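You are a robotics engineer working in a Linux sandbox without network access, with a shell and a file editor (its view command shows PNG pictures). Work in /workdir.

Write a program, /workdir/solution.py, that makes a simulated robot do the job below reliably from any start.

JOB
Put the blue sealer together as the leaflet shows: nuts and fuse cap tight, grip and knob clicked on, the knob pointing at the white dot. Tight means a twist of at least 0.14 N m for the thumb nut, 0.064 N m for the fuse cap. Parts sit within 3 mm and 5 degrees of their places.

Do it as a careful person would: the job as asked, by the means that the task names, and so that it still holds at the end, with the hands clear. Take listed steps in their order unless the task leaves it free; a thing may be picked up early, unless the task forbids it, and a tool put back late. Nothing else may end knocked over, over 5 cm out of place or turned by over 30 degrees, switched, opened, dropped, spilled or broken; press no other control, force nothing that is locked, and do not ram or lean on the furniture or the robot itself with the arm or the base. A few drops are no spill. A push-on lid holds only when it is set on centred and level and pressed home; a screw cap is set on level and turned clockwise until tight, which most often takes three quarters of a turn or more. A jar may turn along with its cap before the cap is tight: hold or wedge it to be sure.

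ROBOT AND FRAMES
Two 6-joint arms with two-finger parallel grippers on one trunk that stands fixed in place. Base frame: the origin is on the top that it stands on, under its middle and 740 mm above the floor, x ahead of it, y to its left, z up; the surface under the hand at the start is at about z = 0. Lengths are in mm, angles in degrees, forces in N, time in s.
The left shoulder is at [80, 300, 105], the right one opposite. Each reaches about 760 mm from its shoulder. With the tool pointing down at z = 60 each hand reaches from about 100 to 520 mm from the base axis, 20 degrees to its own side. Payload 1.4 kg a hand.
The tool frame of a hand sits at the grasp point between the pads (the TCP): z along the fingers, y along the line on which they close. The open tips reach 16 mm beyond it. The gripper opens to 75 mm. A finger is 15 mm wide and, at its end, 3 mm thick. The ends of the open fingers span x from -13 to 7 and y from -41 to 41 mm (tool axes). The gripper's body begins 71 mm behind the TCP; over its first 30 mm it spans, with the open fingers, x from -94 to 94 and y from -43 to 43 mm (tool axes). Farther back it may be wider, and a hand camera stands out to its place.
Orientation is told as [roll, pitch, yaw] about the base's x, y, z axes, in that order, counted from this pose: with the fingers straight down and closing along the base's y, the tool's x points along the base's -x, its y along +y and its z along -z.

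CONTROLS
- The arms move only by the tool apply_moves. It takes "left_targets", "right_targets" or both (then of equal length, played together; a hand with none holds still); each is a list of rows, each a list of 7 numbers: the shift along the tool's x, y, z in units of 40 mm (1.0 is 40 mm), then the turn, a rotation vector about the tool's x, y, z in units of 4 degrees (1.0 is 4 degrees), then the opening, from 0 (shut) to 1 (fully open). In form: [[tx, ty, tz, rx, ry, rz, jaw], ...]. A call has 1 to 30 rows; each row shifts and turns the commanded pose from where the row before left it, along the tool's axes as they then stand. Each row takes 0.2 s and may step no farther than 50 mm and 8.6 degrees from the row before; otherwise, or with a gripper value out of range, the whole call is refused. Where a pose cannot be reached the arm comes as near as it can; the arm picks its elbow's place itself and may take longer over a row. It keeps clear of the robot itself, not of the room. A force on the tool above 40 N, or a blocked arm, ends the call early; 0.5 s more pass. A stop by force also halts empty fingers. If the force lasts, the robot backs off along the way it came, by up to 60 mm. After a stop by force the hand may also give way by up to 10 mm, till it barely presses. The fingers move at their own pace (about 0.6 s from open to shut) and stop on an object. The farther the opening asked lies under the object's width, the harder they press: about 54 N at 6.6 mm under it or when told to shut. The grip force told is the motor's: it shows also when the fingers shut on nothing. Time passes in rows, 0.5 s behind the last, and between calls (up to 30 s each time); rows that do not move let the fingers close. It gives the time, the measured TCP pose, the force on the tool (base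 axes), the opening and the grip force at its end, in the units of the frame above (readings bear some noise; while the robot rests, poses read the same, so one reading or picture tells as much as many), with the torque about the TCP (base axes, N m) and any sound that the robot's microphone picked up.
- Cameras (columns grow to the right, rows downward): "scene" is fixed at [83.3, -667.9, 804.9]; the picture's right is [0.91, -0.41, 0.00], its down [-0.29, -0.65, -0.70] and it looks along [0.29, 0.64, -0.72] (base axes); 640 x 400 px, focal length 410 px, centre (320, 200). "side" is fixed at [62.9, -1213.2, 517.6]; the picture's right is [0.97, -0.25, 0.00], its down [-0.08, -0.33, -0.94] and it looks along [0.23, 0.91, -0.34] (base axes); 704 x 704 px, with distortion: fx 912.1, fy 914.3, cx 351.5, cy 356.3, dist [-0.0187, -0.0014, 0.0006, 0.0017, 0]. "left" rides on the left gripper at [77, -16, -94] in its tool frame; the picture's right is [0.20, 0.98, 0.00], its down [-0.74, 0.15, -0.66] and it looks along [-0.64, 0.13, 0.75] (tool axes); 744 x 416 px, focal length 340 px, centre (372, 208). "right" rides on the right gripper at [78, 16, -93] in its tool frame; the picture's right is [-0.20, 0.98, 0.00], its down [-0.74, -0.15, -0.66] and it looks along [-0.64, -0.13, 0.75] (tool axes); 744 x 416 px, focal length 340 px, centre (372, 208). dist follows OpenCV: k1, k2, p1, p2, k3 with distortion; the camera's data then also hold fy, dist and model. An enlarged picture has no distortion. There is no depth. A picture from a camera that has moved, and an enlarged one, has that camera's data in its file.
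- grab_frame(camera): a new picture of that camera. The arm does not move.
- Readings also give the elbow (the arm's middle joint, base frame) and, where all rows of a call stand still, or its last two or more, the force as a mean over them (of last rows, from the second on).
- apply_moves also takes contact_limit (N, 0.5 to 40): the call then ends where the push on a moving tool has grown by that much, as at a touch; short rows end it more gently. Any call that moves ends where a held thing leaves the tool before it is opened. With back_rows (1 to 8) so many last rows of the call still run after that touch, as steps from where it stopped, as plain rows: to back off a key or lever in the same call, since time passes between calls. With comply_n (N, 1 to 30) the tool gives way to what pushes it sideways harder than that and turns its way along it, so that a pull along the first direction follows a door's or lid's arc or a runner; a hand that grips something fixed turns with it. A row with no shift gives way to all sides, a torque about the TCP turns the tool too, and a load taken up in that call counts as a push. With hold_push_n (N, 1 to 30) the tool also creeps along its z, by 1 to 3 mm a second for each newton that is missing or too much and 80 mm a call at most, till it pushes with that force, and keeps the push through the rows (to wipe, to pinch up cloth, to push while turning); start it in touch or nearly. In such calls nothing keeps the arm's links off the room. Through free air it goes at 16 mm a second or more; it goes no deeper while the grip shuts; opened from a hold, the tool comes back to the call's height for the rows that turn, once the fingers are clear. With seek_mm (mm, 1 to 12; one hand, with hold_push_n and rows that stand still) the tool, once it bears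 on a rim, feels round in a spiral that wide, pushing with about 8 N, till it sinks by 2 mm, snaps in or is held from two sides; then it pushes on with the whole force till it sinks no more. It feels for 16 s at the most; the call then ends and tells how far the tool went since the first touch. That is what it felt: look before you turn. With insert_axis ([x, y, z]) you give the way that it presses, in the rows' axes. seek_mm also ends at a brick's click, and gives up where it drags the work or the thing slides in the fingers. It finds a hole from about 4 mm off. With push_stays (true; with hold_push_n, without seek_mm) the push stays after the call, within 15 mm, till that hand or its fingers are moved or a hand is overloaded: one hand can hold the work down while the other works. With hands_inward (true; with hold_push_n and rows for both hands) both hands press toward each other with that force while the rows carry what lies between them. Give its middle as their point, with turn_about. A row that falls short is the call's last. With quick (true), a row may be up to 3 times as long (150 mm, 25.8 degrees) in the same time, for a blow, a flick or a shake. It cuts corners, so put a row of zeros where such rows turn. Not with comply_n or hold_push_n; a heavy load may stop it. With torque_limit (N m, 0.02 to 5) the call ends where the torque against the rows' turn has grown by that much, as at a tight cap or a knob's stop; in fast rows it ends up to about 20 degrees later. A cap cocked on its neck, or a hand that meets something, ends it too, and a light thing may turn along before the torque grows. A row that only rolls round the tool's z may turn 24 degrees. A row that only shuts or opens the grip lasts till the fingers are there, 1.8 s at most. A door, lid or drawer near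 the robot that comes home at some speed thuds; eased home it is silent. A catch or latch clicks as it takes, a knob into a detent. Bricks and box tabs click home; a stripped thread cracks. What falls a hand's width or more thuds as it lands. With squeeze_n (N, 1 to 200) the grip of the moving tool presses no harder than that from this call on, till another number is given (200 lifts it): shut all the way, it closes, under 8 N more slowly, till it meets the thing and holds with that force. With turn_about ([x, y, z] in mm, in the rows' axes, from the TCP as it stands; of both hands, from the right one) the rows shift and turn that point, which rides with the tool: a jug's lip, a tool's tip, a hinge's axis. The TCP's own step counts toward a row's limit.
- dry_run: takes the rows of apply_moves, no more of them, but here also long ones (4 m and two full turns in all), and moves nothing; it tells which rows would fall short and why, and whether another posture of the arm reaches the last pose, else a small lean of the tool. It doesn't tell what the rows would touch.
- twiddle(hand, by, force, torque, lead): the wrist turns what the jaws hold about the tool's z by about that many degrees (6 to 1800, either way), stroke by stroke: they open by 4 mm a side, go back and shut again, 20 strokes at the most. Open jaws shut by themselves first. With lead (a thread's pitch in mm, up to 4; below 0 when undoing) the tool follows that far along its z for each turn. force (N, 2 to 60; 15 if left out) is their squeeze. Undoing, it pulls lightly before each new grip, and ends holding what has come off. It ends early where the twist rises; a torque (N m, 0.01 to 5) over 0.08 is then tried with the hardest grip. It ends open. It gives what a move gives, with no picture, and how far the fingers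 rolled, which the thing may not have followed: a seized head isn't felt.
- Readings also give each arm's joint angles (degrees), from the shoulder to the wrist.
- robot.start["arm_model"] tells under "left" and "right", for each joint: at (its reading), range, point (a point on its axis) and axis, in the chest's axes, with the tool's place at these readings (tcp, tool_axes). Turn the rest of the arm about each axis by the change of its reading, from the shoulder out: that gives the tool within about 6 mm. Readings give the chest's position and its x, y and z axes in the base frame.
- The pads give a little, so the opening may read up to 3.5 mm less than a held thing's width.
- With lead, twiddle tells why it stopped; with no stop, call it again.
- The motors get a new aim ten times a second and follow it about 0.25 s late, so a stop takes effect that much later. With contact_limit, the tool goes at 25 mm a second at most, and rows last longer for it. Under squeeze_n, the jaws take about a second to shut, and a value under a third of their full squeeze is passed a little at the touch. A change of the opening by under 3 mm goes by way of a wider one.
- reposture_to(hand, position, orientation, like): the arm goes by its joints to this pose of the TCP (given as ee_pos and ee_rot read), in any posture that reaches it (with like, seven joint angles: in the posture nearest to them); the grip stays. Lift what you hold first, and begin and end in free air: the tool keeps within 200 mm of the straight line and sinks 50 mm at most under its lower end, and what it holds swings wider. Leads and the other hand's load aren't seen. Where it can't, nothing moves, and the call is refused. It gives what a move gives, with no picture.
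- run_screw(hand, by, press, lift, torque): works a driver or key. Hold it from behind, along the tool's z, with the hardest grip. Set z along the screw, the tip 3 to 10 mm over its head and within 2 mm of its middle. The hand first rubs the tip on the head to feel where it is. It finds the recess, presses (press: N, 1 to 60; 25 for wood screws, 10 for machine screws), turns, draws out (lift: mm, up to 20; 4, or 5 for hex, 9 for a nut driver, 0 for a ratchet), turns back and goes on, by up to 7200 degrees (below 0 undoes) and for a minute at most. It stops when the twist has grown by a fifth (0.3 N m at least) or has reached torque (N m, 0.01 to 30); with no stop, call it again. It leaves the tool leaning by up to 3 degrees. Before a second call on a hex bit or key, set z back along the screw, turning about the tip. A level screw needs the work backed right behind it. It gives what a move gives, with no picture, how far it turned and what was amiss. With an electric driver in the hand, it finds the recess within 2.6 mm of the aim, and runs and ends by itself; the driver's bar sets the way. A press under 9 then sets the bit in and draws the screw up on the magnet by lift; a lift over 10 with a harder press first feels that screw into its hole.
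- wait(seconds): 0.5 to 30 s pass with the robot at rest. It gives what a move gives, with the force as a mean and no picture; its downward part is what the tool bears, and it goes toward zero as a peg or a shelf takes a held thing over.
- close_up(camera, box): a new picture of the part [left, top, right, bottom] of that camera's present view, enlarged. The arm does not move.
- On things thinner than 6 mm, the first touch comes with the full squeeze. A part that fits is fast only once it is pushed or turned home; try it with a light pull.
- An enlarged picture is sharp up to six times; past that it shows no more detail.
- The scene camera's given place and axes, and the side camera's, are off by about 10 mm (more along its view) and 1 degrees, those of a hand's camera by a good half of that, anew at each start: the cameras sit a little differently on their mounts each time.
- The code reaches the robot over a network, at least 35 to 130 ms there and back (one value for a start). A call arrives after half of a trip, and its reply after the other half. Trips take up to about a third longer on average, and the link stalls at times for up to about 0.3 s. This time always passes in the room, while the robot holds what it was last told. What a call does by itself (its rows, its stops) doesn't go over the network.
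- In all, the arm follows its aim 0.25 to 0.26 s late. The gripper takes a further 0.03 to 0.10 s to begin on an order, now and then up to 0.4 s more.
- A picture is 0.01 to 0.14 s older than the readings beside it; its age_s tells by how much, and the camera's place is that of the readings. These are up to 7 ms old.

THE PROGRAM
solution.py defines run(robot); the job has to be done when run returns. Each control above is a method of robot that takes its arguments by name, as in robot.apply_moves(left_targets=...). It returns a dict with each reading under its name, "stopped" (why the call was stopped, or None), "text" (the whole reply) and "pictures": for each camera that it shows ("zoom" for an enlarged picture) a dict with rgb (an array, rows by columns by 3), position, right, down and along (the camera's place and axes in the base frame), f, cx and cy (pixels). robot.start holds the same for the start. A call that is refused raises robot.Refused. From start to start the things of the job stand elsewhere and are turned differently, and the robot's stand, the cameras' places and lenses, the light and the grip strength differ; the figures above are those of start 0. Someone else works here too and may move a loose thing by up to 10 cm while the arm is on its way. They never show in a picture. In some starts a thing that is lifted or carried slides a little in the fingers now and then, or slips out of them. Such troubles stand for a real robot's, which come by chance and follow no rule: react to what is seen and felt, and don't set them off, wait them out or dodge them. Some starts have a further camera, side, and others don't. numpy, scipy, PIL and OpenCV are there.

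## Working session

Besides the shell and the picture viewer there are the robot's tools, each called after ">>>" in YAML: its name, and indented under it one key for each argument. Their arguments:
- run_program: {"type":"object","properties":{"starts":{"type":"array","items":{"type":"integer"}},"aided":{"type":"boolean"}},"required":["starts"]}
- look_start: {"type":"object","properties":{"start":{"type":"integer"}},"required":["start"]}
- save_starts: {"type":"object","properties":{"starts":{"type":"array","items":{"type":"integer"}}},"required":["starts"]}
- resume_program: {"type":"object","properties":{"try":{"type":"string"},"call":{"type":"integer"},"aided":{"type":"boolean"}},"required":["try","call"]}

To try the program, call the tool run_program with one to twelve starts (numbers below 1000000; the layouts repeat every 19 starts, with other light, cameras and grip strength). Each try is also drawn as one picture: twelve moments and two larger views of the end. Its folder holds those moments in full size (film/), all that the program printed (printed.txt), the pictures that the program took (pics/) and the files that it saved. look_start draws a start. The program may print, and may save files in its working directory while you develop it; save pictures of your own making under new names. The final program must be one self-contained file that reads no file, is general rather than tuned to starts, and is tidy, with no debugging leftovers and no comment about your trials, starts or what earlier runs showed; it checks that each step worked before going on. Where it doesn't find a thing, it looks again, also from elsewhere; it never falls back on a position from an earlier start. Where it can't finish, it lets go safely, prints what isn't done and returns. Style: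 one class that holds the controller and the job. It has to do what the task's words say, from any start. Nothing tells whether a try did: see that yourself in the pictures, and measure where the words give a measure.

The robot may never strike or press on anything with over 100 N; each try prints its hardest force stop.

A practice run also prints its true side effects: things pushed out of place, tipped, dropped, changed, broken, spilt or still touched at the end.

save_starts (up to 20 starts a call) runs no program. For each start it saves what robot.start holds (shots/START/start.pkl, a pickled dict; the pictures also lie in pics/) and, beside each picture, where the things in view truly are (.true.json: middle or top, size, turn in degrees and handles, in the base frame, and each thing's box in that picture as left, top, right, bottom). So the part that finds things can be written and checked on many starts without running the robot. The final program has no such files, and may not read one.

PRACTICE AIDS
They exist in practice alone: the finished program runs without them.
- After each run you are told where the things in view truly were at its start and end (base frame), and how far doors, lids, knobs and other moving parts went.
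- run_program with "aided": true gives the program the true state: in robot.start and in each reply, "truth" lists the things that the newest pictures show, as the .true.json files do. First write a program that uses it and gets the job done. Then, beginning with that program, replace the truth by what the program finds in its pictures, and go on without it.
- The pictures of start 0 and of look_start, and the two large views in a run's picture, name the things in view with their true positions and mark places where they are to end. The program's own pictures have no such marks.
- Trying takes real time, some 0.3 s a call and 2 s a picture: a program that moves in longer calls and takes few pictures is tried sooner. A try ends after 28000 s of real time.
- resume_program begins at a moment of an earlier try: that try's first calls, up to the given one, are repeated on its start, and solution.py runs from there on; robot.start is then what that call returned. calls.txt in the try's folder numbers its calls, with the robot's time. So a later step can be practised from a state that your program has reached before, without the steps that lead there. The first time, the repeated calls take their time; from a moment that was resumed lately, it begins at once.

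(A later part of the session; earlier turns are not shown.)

View /workdir/pics/s.png

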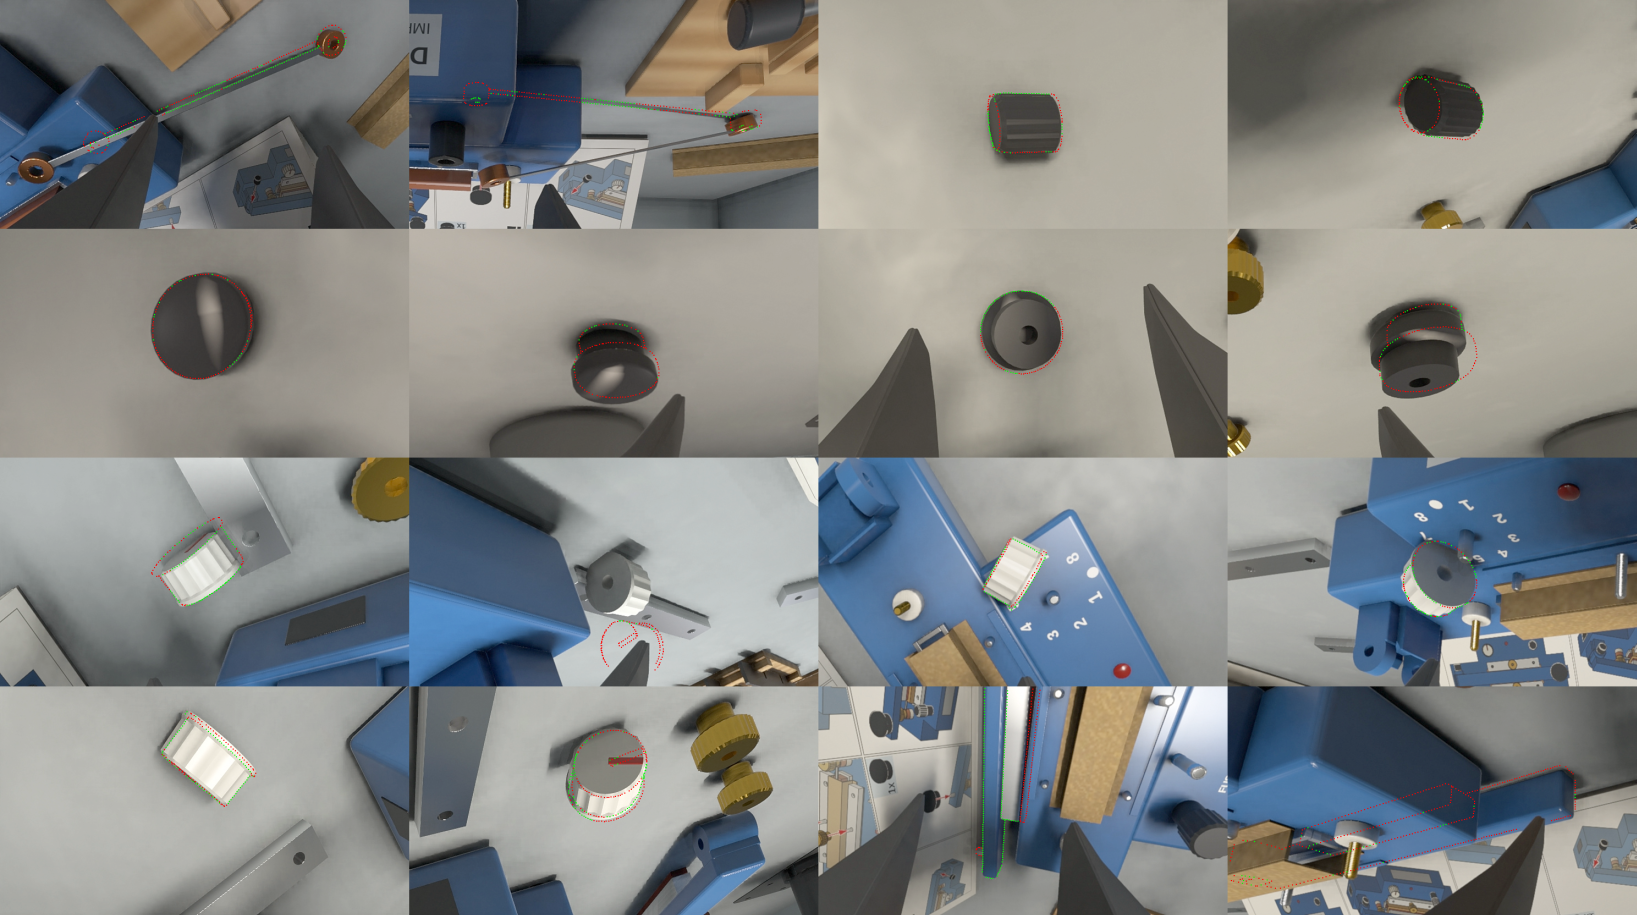

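```bash
cd /workdir; ls; wc -l src/*.py; cat src/a_geometry.py src/b_vision.py
```

```text
__pycache__
dev
pics
runs
shots
solution.py
src
start0
truth_tab.py
   169 src/a_geometry.py
   305 src/b_vision.py
   209 src/c_models.py
   462 src/d_job.py
   186 src/e_find.py
   123 src/f_plan.py
   299 src/g_handle.py
   242 src/h_fit.py
  1995 total
"""Puts the blue sealer together with two arms.

Every thing is modelled as a few convex bodies whose edges are fitted to the hand cameras' pictures.
The fingers calibrate the cameras' mounts and the sealer's base calibrates the arms. Each part is then
found, picked, measured in the hand, set in its place and checked, in the order of the leaflet.
Lengths are in mm and angles in degrees; a pose is a 4 x 4 matrix.
"""
from dataclasses import dataclass
from types import SimpleNamespace

import cv2
import numpy as np
from scipy import fft
from scipy.optimize import least_squares
from scipy.spatial import ConvexHull
from scipy.spatial.distance import cdist
from scipy.spatial.transform import Rotation

# ---------------------------------------------------------------- geometry

X, Y, Z = range(3)
SAME = np.eye(4)
DOWN = np.diag([-1.0, 1, -1, 1])


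def shift(x=0.0, y=0.0, z=0.0):
    offset = np.stack(np.broadcast_arrays(x, y, z), -1)
    pose = np.tile(SAME, offset.shape[:-1] + (1, 1))
    pose[..., :3, 3] = offset
    return pose


def turn(axis, degrees):
    angle = np.radians(degrees)
    pose = np.tile(SAME, angle.shape + (1, 1))
    a, b = (axis + 1) % 3, (axis + 2) % 3
    pose[..., a, a] = pose[..., b, b] = np.cos(angle)
    pose[..., a, b], pose[..., b, a] = -np.sin(angle), np.sin(angle)
    return pose


def nudge(step):
    """The motion given by a shift and a rotation vector."""
    step = np.asarray(step, float)
    pose = shift(*step.T[:3])
    pose[..., :3, :3] = Rotation.from_rotvec(step[..., 3:], degrees=True).as_matrix()
    return pose


def step_between(one, other):
    """The shift and rotation vector, in the axes of one pose, that lead to the other."""
    pose = inverse(one) @ other
    return np.concatenate([pose[..., :3, 3], Rotation.from_matrix(pose[..., :3, :3]).as_rotvec(degrees=True)], -1)


def inverse(pose):
    return np.linalg.inv(pose)


def apply(pose, points):
    return np.asarray(points, float) @ np.swapaxes(pose[..., :3, :3], -1, -2) + pose[..., None, :3, 3]


def place_of(pose):
    return pose[..., :3, 3]


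def yaw_of(pose):
    return np.degrees(np.arctan2(pose[..., 1, 0], pose[..., 0, 0]))


def levelled(pose, z):
    return shift(*pose[:2, 3], z) @ turn(Z, yaw_of(pose))


def length(vector):
    return np.linalg.norm(vector, axis=-1)


def unit(vector):
    return vector / np.maximum(length(vector), 1e-9)[..., None]


def grid(*values):
    """All combinations of the given values, one to a row."""
    return np.stack(np.meshgrid(*values, indexing="ij"), -1).reshape(-1, len(values)).astype(float)


# ---------------------------------------------------------------- the arms

SIDES = {"left": 1, "right": -1}
OTHER = {"left": "right", "right": "left"}
ROOTS = {hand: shift(60, 300 * side, 105) for hand, side in SIDES.items()}
LOWEST = np.array([-148, -88, -74, -178, -88, -118.0])
HIGHEST = np.array([148, 118, 85, -2, 88, 118.0])
LINKS = ((Y, (20, 0, 0)), (Y, (0, 0, 264)), (Y, (245, 0, 60)), (X, (0, 0, -74)), (Z, (0, 0, 0)))
FLANGE = shift(-44, 0, -166.3) @ DOWN


def links(root, joints):
    """The poses of an arm's links, from the shoulder to the tool."""
    poses = [root @ turn(Z, joints[..., 0])]
    for i, (axis, offset) in enumerate(LINKS, 1):
        poses.append(poses[-1] @ shift(*offset) @ turn(axis, joints[..., i]))
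    return poses + [poses[-1] @ FLANGE]


def tool_at(root, joints):
    return links(root, joints)[-1]


def joints_for(root, tool):
    """The joint angles that bring the tool to a pose; where it is out of reach, the elbow's is out of its range."""
    wrist = inverse(root) @ tool @ inverse(FLANGE)
    x, y, z = np.moveaxis(place_of(wrist), -1, 0)
    swing = np.degrees(np.arctan2(y, x))
    axes = turn(Z, -swing) @ wrist
    pitch = np.arctan2(axes[..., 0, 2], axes[..., 2, 2])
    out, up = np.hypot(x, y) - 20 + 74 * np.sin(pitch), z + 74 * np.cos(pitch)
    span, upper, fore = np.hypot(out, up), 264, np.hypot(245, 60)
    shoulder = np.arctan2(out, up) - np.arccos(np.clip((upper ** 2 + span ** 2 - fore ** 2) / (2 * upper * span), -1, 1))
    elbow = np.arccos(np.clip((span ** 2 - upper ** 2 - fore ** 2) / (2 * upper * fore), -1, 1)) - np.arctan2(245, 60)
    lean, roll = -np.arcsin(np.clip(axes[..., 1, 2], -1, 1)), np.arctan2(axes[..., 1, 0], axes[..., 1, 1])
    return np.degrees(np.stack([np.radians(swing), shoulder, elbow, pitch - shoulder - elbow, lean, roll], -1))


def read_tool(reply, hand):
    roll, pitch, yaw = reply[hand + "_ee_rot"]
    return shift(*reply[hand + "_ee_pos"]) @ turn(Z, yaw) @ turn(Y, pitch) @ turn(X, roll) @ DOWN


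def read_joints(reply, hand):
    """The joint angles, worked out from the tool's pose, which is told more finely than they are."""
    return joints_for(ROOTS[hand], read_tool(reply, hand))


def beads(start, end, radius, count):
    return np.c_[np.linspace(start, end, count), np.full(count, radius)]


# Balls (x, y, z, radius) that fill the links, by the link's number, the left hand, and a finger, from its pad outward.
LINK_BALLS = {1: beads((0, 0, 40), (0, 0, 264), 42, 6), 2: beads((0, 0, 60), (245, 0, 60), 40, 7), 3: beads((50, 0, -74), (72, 0, -74), 42, 2)}
HAND_BALLS = np.r_[beads((-44, 0, -170), (-44, 0, -105), 35, 3), beads((-10, 0, -120), (55, 0, -103), 12, 4), [(80, -16, -100, 22)],
                   beads((6, -32, -76), (6, 32, -76), 15, 4), beads((-82, -32, -82), (-82, 32, -82), 19, 4)]
FINGER_BALLS = np.r_[beads((4, 1.4, 15), (-4, 1.4, 15), 1.4, 4), beads((4.5, 2, 9), (-8, 2, 9), 2, 4),
                     beads((4.5, 2.6, 1), (-14, 2.6, 1), 2.6, 4), beads((4, 3.6, -10), (-22, 3.6, -10), 3.6, 4),
                     beads((2, 6, -24), (-32, 5, -24), 6, 4), beads((0, 10, -42), (-48, 7, -42), 9, 4),
                     beads((-2, 12, -60), (-88, 6, -62), 12, 5)]


def hand_balls(hand, opening, load=()):
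    """The middles, in the tool's frame, and the radii of the balls that fill a hand and what it holds."""
    groups = [HAND_BALLS * [1, SIDES[hand], 1, 1], FINGER_BALLS, FINGER_BALLS * [1, -1, 1, 1], np.reshape(load, (-1, 4))]
    travel = np.outer(np.repeat([0, 0.5, -0.5, 0], [len(group) for group in groups]), (0, 1, 0))
    return np.vstack(groups)[:, :3] + np.multiply.outer(opening, travel), np.vstack(groups)[:, 3]


def arm_balls(hand, root, joints, opening, load=()):
    """The middles and radii of the balls that fill an arm, from the shoulder out."""
    poses = links(root, joints)
    groups = [(link, balls[:, :3], balls[:, 3]) for link, balls in LINK_BALLS.items()] + [(6, *hand_balls(hand, opening, load))]
    return np.concatenate([apply(poses[link], middles) for link, middles, _ in groups], -2), np.concatenate([radii for *_, radii in groups])


def apart(middles, radii, others, sizes):
    """How far each of some sets of balls stays from other balls, less a margin that grows with their size."""
    both = radii[:, None] + sizes
    both += (0.35 * both).clip(None, 25)
    return np.array([(cdist(balls, others) - both).min() for balls in middles])

# ---------------------------------------------------------------- bodies and pictures

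# What makes a material stand out from what lies round it: weights on the logarithms of red, green and blue.
TINTS = {"blue": (-1, 0, 1), "unblue": (1, 0, -1), "brass": (0.5, 0.5, -1), "red": (1, -0.5, -0.5),
         "black": (-0.4, -0.4, -0.2), "white": (0.6, 0.4, 0), "any": (0, 0, 0)}
LOGS = np.log(np.arange(256, dtype=np.float32) + 8)


def solid(corners, tint=None, soft=0.0, creases=False, weight=1.0):
    """A convex body: the hull of its corners, grown by `soft`. Without a tint it only hides things."""
    corners = np.asarray(corners, float)
    hull = ConvexHull(corners)
    face, gone = np.nonzero(hull.neighbors > np.arange(len(hull.neighbors))[:, None])
    one, other = hull.equations[face, :3], hull.equations[hull.neighbors[face, gone], :3]
    a, b = (corners[hull.simplices[face, (gone + k) % 3]] for k in (1, 2))
    cuts = (length(b - a) // 8 + 1).astype(int) * ((one * other).sum(1) < 0.99999)
    edge = np.repeat(np.arange(len(cuts)), cuts)
    pieces = (b - a)[edge] / cuts[edge, None]
    starts = a[edge] + pieces * (np.arange(len(edge)) - (np.cumsum(cuts) - cuts)[edge])[:, None]
    low, high = corners.min(0) - soft, corners.max(0) + soft
    return SimpleNamespace(corners=corners, tint=tint, soft=soft, creases=creases, weight=weight, middle=(low + high) / 2,
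                           half=(high - low) / 2, planes=np.unique(hull.equations.round(5), axis=0) - [0, 0, 0, soft],
                           starts=starts, pieces=pieces, one=one[edge], other=other[edge])


def box(x, y, z, tint=None, soft=0.0, **more):
    return solid(grid(*[(min(span) + soft, max(span) - soft) for span in (x, y, z)]), tint, soft, **more)


def lathe(at, profile, tint=None, axis=Z, **more):
    """A round body about the line through `at`; the profile lists (radius, height)."""
    corners = [(r * np.cos(a), r * np.sin(a), h) for r, h in profile for a in np.arange(36) * np.pi / 18]
    return solid(np.roll(corners, axis - Z, axis=1) + at, tint, **more)


def rod(at, radius, low, high, tint=None, bevel=0.0, **more):
    return lathe(at, [(radius, low), (radius, high - bevel), (radius - bevel, high)], tint, **more)


def disc(at, radius, tint="any", **more):
    """A round mark, or the mouth of a hole."""
    return rod(at, radius, -0.02, 0.02, tint, **more)


def placed(bodies, pose, tinted=False):
    """The larger bodies of a model, moved to a pose; unless they are `tinted`, as mere obstacles."""
    return [solid(apply(pose, body.corners), body.tint if tinted else None, body.soft, body.creases) for body in bodies if body.half.min() > 0.3]


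def edges_of(body, eye, focal, spacing):
    """Points about `spacing` pixels apart on the edges seen from `eye`, their normals, and which are on the rim."""
    rays = body.starts - eye
    first, second = (body.one * rays).sum(1) < 0, (body.other * rays).sum(1) < 0
    rim = first != second
    keep = np.flatnonzero(rim | first & second & ((body.one * body.other).sum(1) < 0.5) & body.creases)
    across = np.cross(body.pieces[keep], unit(rays[keep]))
    pixels = length(across) * focal / length(rays[keep])
    total = np.r_[0, np.cumsum(pixels)]
    marks = np.arange(spacing / 2, total[-1], spacing)
    i = np.searchsorted(total, marks) - 1
    edge = keep[i]
    normals = unit(across[i])
    normals *= np.sign((normals * (body.one + body.other)[edge]).sum(1))[:, None]
    points = body.starts[edge] + body.pieces[edge] * ((marks - total[i]) / pixels[i])[:, None]
    return points + body.soft * normals * rim[edge, None], normals, rim[edge]


def hidden_by(body, eye, points, margin=0.0):
    far = length(points - eye)
    rays = (points - eye) / far[:, None]
    middle = body.middle - eye
    hit = middle @ middle - (rays @ middle) ** 2 < (length(body.half) + 2 * margin) ** 2
    if hit.any():
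        slope = rays[hit] @ body.planes[:, :3].T
        cut = (margin - body.planes[:, :3] @ eye - body.planes[:, 3]) / np.where(abs(slope) < 1e-9, 1e-9, slope)
        enter, leave = np.where(slope <= -1e-9, cut, 0).max(1), np.where(slope > -1e-9, cut, np.inf).min(1)
        hit[hit] = (enter < leave) & (enter < far[hit] - 0.4)
    return hit


def make_view(picture, camera, blockers=()):
    """A picture with its camera's pose and the things (bodies, pose, margin) that may block the sight."""
    rgb = np.asarray(picture["rgb"], np.uint8)
    return SimpleNamespace(rgb=rgb, focal=picture["f"], centre=np.array([picture["cx"], picture["cy"]]) - 0.5,
                           size=np.array(rgb.shape[1::-1]), camera=camera, blockers=list(blockers))


def project(view, points):
    local = apply(inverse(view.camera), points)
    return local[..., :2] / np.maximum(local[..., 2:], 1e-3) * view.focal + view.centre


def in_sight(view, points):
    pixels = project(view, points)
    seen = ((pixels > 3) & (pixels < view.size - 4)).all(1)
    for bodies, pose, margin in view.blockers:
        back = inverse(pose)
        eye, local = place_of(back @ view.camera), apply(back, points)
        for body in bodies:
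            seen[seen] = ~hidden_by(body, eye, local[seen], margin)
    return seen


def on_level(view, pixel, z):
    ray = view.camera[:3, :3] @ np.r_[(pixel - view.centre) / view.focal, 1]
    return place_of(view.camera) + ray * (z - view.camera[2, 3]) / min(ray[2], -0.05)


def sample(image, pixels):
    pixels = np.asarray(pixels, np.float32)
    return cv2.remap(np.float32(image), pixels[..., 0], pixels[..., 1], cv2.INTER_LINEAR, borderMode=cv2.BORDER_REPLICATE)


def outline(view, bodies, pose, spacing=4.0):
    """The edges of a model that a view should show."""
    eye = place_of(inverse(pose) @ view.camera)
    found = {i: edges_of(body, eye, view.focal, spacing) for i, body in enumerate(bodies) if body.tint}
    owner = np.concatenate([np.full(len(edges[0]), i) for i, edges in found.items()])
    points, normals, rim = (np.concatenate(x) for x in zip(*found.values()))
    seen = in_sight(view, apply(pose, points))
    for i, body in enumerate(bodies):
        test = seen & (owner != i)
        seen[test] = ~hidden_by(body, eye, points[test])
    owner, points = owner[seen], points[seen]
    return SimpleNamespace(view=view, owner=owner, points=points, pixels=project(view, apply(pose, points)),
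                           normals=unit(normals[seen] @ (inverse(view.camera) @ pose)[:2, :3].T),
                           weights=np.array([body.weight for body in bodies])[owner],
                           tints=np.array([TINTS[body.tint or "any"] for body in bodies])[owner] * rim[seen, None])


def trace(edges, reach):
    """Adds to an outline the edges that its picture shows across it, up to `reach` pixels away."""
    steps = np.arange(-reach - 3, reach + 4)
    lines = edges.pixels[:, None] + steps[:, None] * edges.normals[:, None]
    beside = edges.normals[:, None, ::-1] * [1, -1]
    colour = sum(np.split(sample(edges.view.rgb, np.vstack([lines + k * beside for k in (-1.2, 0, 1.2)])), 3)) / 3
    slope = length(colour[:, 3:-1] - colour[:, 1:-3])
    before, peak, after = slope[:, :-2], slope[:, 1:-1], slope[:, 2:]
    contrast = (peak / (colour[:, 3:-3].mean(2) + 25)) ** 2
    tint = np.einsum("nlc,nc->nl", np.log(colour + 8), edges.tints)
    stands_out = np.where(edges.tints.any(1)[:, None], np.clip((tint[:, :-6] - tint[:, 6:]) / 0.2, 0, 1), 1)
    edges.strength = ((peak > before) & (peak >= after)) * stands_out * contrast / (contrast + 0.12 ** 2)
    edges.offsets = steps[3:-3] + np.clip((before - after) / np.minimum(2 * (before + after - 2 * peak), -1e-6), -0.5, 0.5)
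    return edges


def match(edges, pose, blur):
    """How far each point lies from its edge (pixels), how surely, and how that changes with the pose."""
    local = inverse(edges.view.camera) @ pose
    points = apply(local, edges.points)
    flat = points[:, :2] / points[:, 2:]
    gaps = edges.offsets - ((flat * edges.view.focal + edges.view.centre - edges.pixels) * edges.normals).sum(1)[:, None]
    odds = edges.strength * np.exp(-0.5 * (gaps / blur) ** 2)
    total = odds.sum(1)
    push = np.c_[edges.normals, -(flat * edges.normals).sum(1)] * edges.view.focal / points[:, 2:] @ local[:3, :3]
    return (odds * gaps).sum(1) / (total + 1e-9), 1.2 * total / (total + 0.2), np.c_[push, np.radians(np.cross(edges.points, push))]


def fit(views, bodies, guess, slack, reach=6.0, start=None, axes=None):
    """Fits a model's edges to pictures. `slack` is how far the guess may be off along and about its axes (or those
    of `axes`) and `reach` how many pixels to search. Gives the pose and the share of its edges that were met."""
    pose = guess if start is None else start
    spin = np.kron(np.eye(2), guess[:3, :3].T @ (guess if axes is None else axes)[:3, :3])
    stiffness = spin / np.square(slack) @ spin.T
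    for stage in np.geomspace(reach, 2.5, 2 + int(np.log2(reach / 2.5))):
        outlines = [outline(view, bodies, pose) for view in views]
        outlines = [trace(edges, int(1.5 * stage + 1)) for edges in outlines if len(edges.points)]
        if not outlines:
            return guess, 0.0
        weights = np.concatenate([edges.weights for edges in outlines])
        for blur in np.geomspace(stage / 1.5, stage / 3, 6):
            gap, sure, change = (np.concatenate(x) for x in zip(*(match(edges, pose, blur) for edges in outlines)))
            trust = sure * weights / (2 * blur) ** 2
            pull = change.T @ (trust * gap) - stiffness @ step_between(guess, pose)
            pose = pose @ nudge(np.linalg.solve(change.T * trust @ change + stiffness, pull))
    return pose, float(sure @ weights / max(weights.sum(), 60))


def edge_field(logs, tint, blur):
    """Which way a tint falls off at each pixel, as complex numbers up to 1; without a tint, with doubled angles."""
    level = cv2.GaussianBlur(logs @ np.float32(tint if any(tint) else (0.4, 0.4, 0.2)), (0, 0), blur)
    right, down = (cv2.Sobel(level, -1, k, 1 - k, scale=-(blur + 0.5) / 8) for k in (1, 0))
    size = np.sqrt(right ** 2 + down ** 2 + (0.08 if any(tint) else 0.04) ** 2)
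    fall = cv2.merge([right / size, down / size]).view(np.complex64)[..., 0]
    return fall if any(tint) else fall ** 2


def search(views, bodies, pose, steps, blur, fewest=12):
    """Of the poses that the steps lead to, the one whose edges the pictures bear out best, and how well (up to 1)."""
    poses, scores, total = pose @ nudge(steps), np.zeros(len(steps)), 0
    for view in views:
        edges, frames = outline(view, bodies, pose, 1.5 + 2 * blur), np.float32(inverse(view.camera) @ poses)
        if not len(edges.points):
            continue
        total += edges.weights.sum()
        x, y, z = (frames[:, row] @ np.float32(np.c_[edges.points, np.ones(len(edges.points))]).T for row in range(3))
        u, v = ((p / z * view.focal + float(middle + 1.5)).clip(0, int(size) + 1).astype(np.int32)
                for p, middle, size in zip((x, y), view.centre, view.size))
        left, top = (max(0, p.min() - 3 - int(3 * blur)) for p in (u, v))
        logs = LOGS[view.rgb[top:v.max() + 3 + int(3 * blur), left:u.max() + 3 + int(3 * blur)]]
        cells = (v - top) * (logs.shape[1] + 2) + u - left
        for tint in np.unique(edges.tints, axis=0):
            some = (edges.tints == tint).all(1)
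            normals = (edges.normals[some] @ [1, -1j]) ** (1 if any(tint) else 2) * edges.weights[some]
            scores += (np.pad(edge_field(logs, tint, blur), 1).take(cells[:, some]) @ np.complex64(normals)).real
    return poses[scores.argmax()], scores.max() / max(total, fewest)


def steps_round(pose, view, across, depth=(0,), tilt=(0,), yaw=(0,), along=None):
    """Trial steps from a pose: along and across the thing, up and down the line of sight, and turns."""
    steps = grid(across if along is None else along, across, depth, tilt, tilt, yaw)
    steps[:, :3] = steps[:, :3] * [1, 1, 0] + steps[:, 2:3] * unit(place_of(inverse(pose) @ view.camera))
    return steps


def spaced(limit, step):
    return np.arange(-(limit // step), limit // step + 1) * float(step)


def flattened(views, area, level, scale):
    """The pictures laid flat at a level (logarithms of their colours), each with its share in every cell."""
    xs, ys = (np.arange(*span, scale) for span in area)
    coarse = grid(ys[2::5], xs[2::5], [level])[:, [1, 0, 2]]
    cells = np.array([(scale, 0, xs[0]), (0, scale, ys[0]), (0, 0, level), (0, 0, 1)])
    flats, worths = [], []
    for view in views:
        sight = place_of(view.camera) - coarse
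        worth = (in_sight(view, coarse) * unit(sight)[:, 2].clip(0) ** 3 * (300 / length(sight)) ** 2).reshape(len(ys[2::5]), -1)
        if worth.any():
            lens = np.array([(view.focal, 0, view.centre[0], 0), (0, view.focal, view.centre[1], 0), (0, 0, 1, 0)])
            flats.append(cv2.warpPerspective(LOGS[view.rgb], lens @ inverse(view.camera) @ cells, (len(xs), len(ys)),
                                             flags=cv2.WARP_INVERSE_MAP | cv2.INTER_LINEAR, borderMode=cv2.BORDER_REPLICATE))
            worths.append(cv2.resize(cv2.erode(np.float32(worth), np.ones((2, 2))), (len(xs), len(ys))))
    total = sum(worths) + 0.01
    return [(flat, worth / total) for flat, worth in zip(flats, worths)]


def scan(views, bodies, rest, area, period, count):
    """The likeliest places on the table for a model that lies as `rest` says, with their scores.
    The pictures are laid flat at the height of its outline, which is then tried at every place and turn."""
    above = SimpleNamespace(camera=shift(0, 0, 3000) @ turn(X, 180), focal=3000, centre=np.array([500, 500]),
                            size=np.array([1000, 1000]), blockers=[])
    edges = outline(above, bodies, rest, 2)
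    points = apply(rest, edges.points)
    level, radius = np.median(points[:, 2]), length(points[:, :2]).max()
    scale = max(1.5, radius / 32)
    near = abs(points[:, 2] - level) < 12
    spots, normals = points[near, :2] @ [1, 1j] / scale, edges.normals[near] @ [1, -1j]
    tints, weights = edges.tints[near], edges.weights[near] / edges.weights[near].sum()
    flats = flattened(views, area, level, scale)
    if not flats:
        return []
    size, half = flats[0][1].shape, int(radius / scale) + 2
    shape = [fft.next_fast_len(side + half) for side in size]
    spectra = {tuple(tint): fft.fft2(sum(edge_field(logs, tint, 0.9) * share for logs, share in flats), shape)
               for tint in np.unique(tints, axis=0)}
    best, yaws = np.zeros(size), np.zeros(size)
    for yaw in np.arange(0, max(period, 1), np.degrees(2 * scale / radius)):
        spin, product = np.exp(1j * np.radians(yaw)), 0
        for tint, spectrum in spectra.items():
            some = (tints == tint).all(1)
            at, stamp = (spots[some] * spin).round(), np.zeros(shape, np.complex64)
            np.add.at(stamp, (at.imag.astype(int), at.real.astype(int)), weights[some] * (normals[some] * spin) ** (1 if any(tint) else 2))
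            product = product + spectrum * fft.fft2(stamp).conj()
        score = fft.ifft2(product).real[:size[0], :size[1]]
        best, yaws = np.maximum(best, score), np.where(score > best, yaw, yaws)
    peaks = np.argwhere((best == cv2.dilate(best, np.ones((half // 2 + 5,) * 2))) & (best > 0.1))
    peaks = sorted(map(tuple, peaks), key=lambda peak: -best[peak])[:count]
    return [(shift(area[0][0] + column * scale, area[1][0] + row * scale) @ turn(Z, yaws[row, column]) @ rest, best[row, column])
            for row, column in peaks]


def corners_of(bodies, inward=0.0):
    return np.vstack([body.middle + (body.half - inward).clip(0) * grid([-1, 1], [-1, 1], [-1, 1]) for body in bodies])


def marks_of(bodies):
    """A few points that stand for a model: its middle, its ends or its corners, by its size."""
    corners = np.vstack([body.corners for body in bodies if body.tint])
    low, high = corners.min(0), corners.max(0)
    return grid(*[(a, b) if b - a > 60 else [(a + b) / 2] for a, b in zip(low, high)])


def best_views(views, bodies, pose, count):
    """The views that show most of a model, from near and from above."""
    points = apply(pose, corners_of(bodies[:3], 3))
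    points = np.vstack([points, (points + points.mean(0)) / 2])
    sights = np.array([place_of(view.camera) - points.mean(0) for view in views])
    worth = np.array([in_sight(view, points).mean() ** 3 * view.focal for view in views]) * unit(sights)[:, 2] / length(sights).clip(200)
    return [views[i] for i in np.argsort(-worth)[:count] if worth[i] > max(0.1, 0.3 * worth.max())]


def likeness(view, bodies, pose):
    """How well a picture shows a model at a pose: its edges, its first body's tint and how much of it is in sight."""
    pixel = view.focal / length(place_of(view.camera) - place_of(pose))
    edges = outline(view, bodies, pose)
    rim = (edges.owner == 0) & edges.tints.any(1)
    tinted = 1.0
    if rim.any():
        inside, outside = (np.log(sample(view.rgb, (edges.pixels + mm * pixel * edges.normals)[None, rim])[0] + 8) for mm in (-3, 7))
        tinted = np.clip(np.median(((inside - outside) * edges.tints[rim]).sum(1)) / (0.3 if bodies[0].tint == "black" else 0.15), 0.4, 1)
    whole = outline(SimpleNamespace(**{**vars(view), "blockers": [], "centre": view.centre + 1000, "size": view.size + 2000}), bodies, pose)
    shown = min(1, edges.weights.sum() / (0.7 * whole.weights.sum() + 1e-9))
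    return search([view], bodies, pose, np.zeros((1, 6)), max(0.7, 0.3 * pixel))[1] * tinted * shown
```

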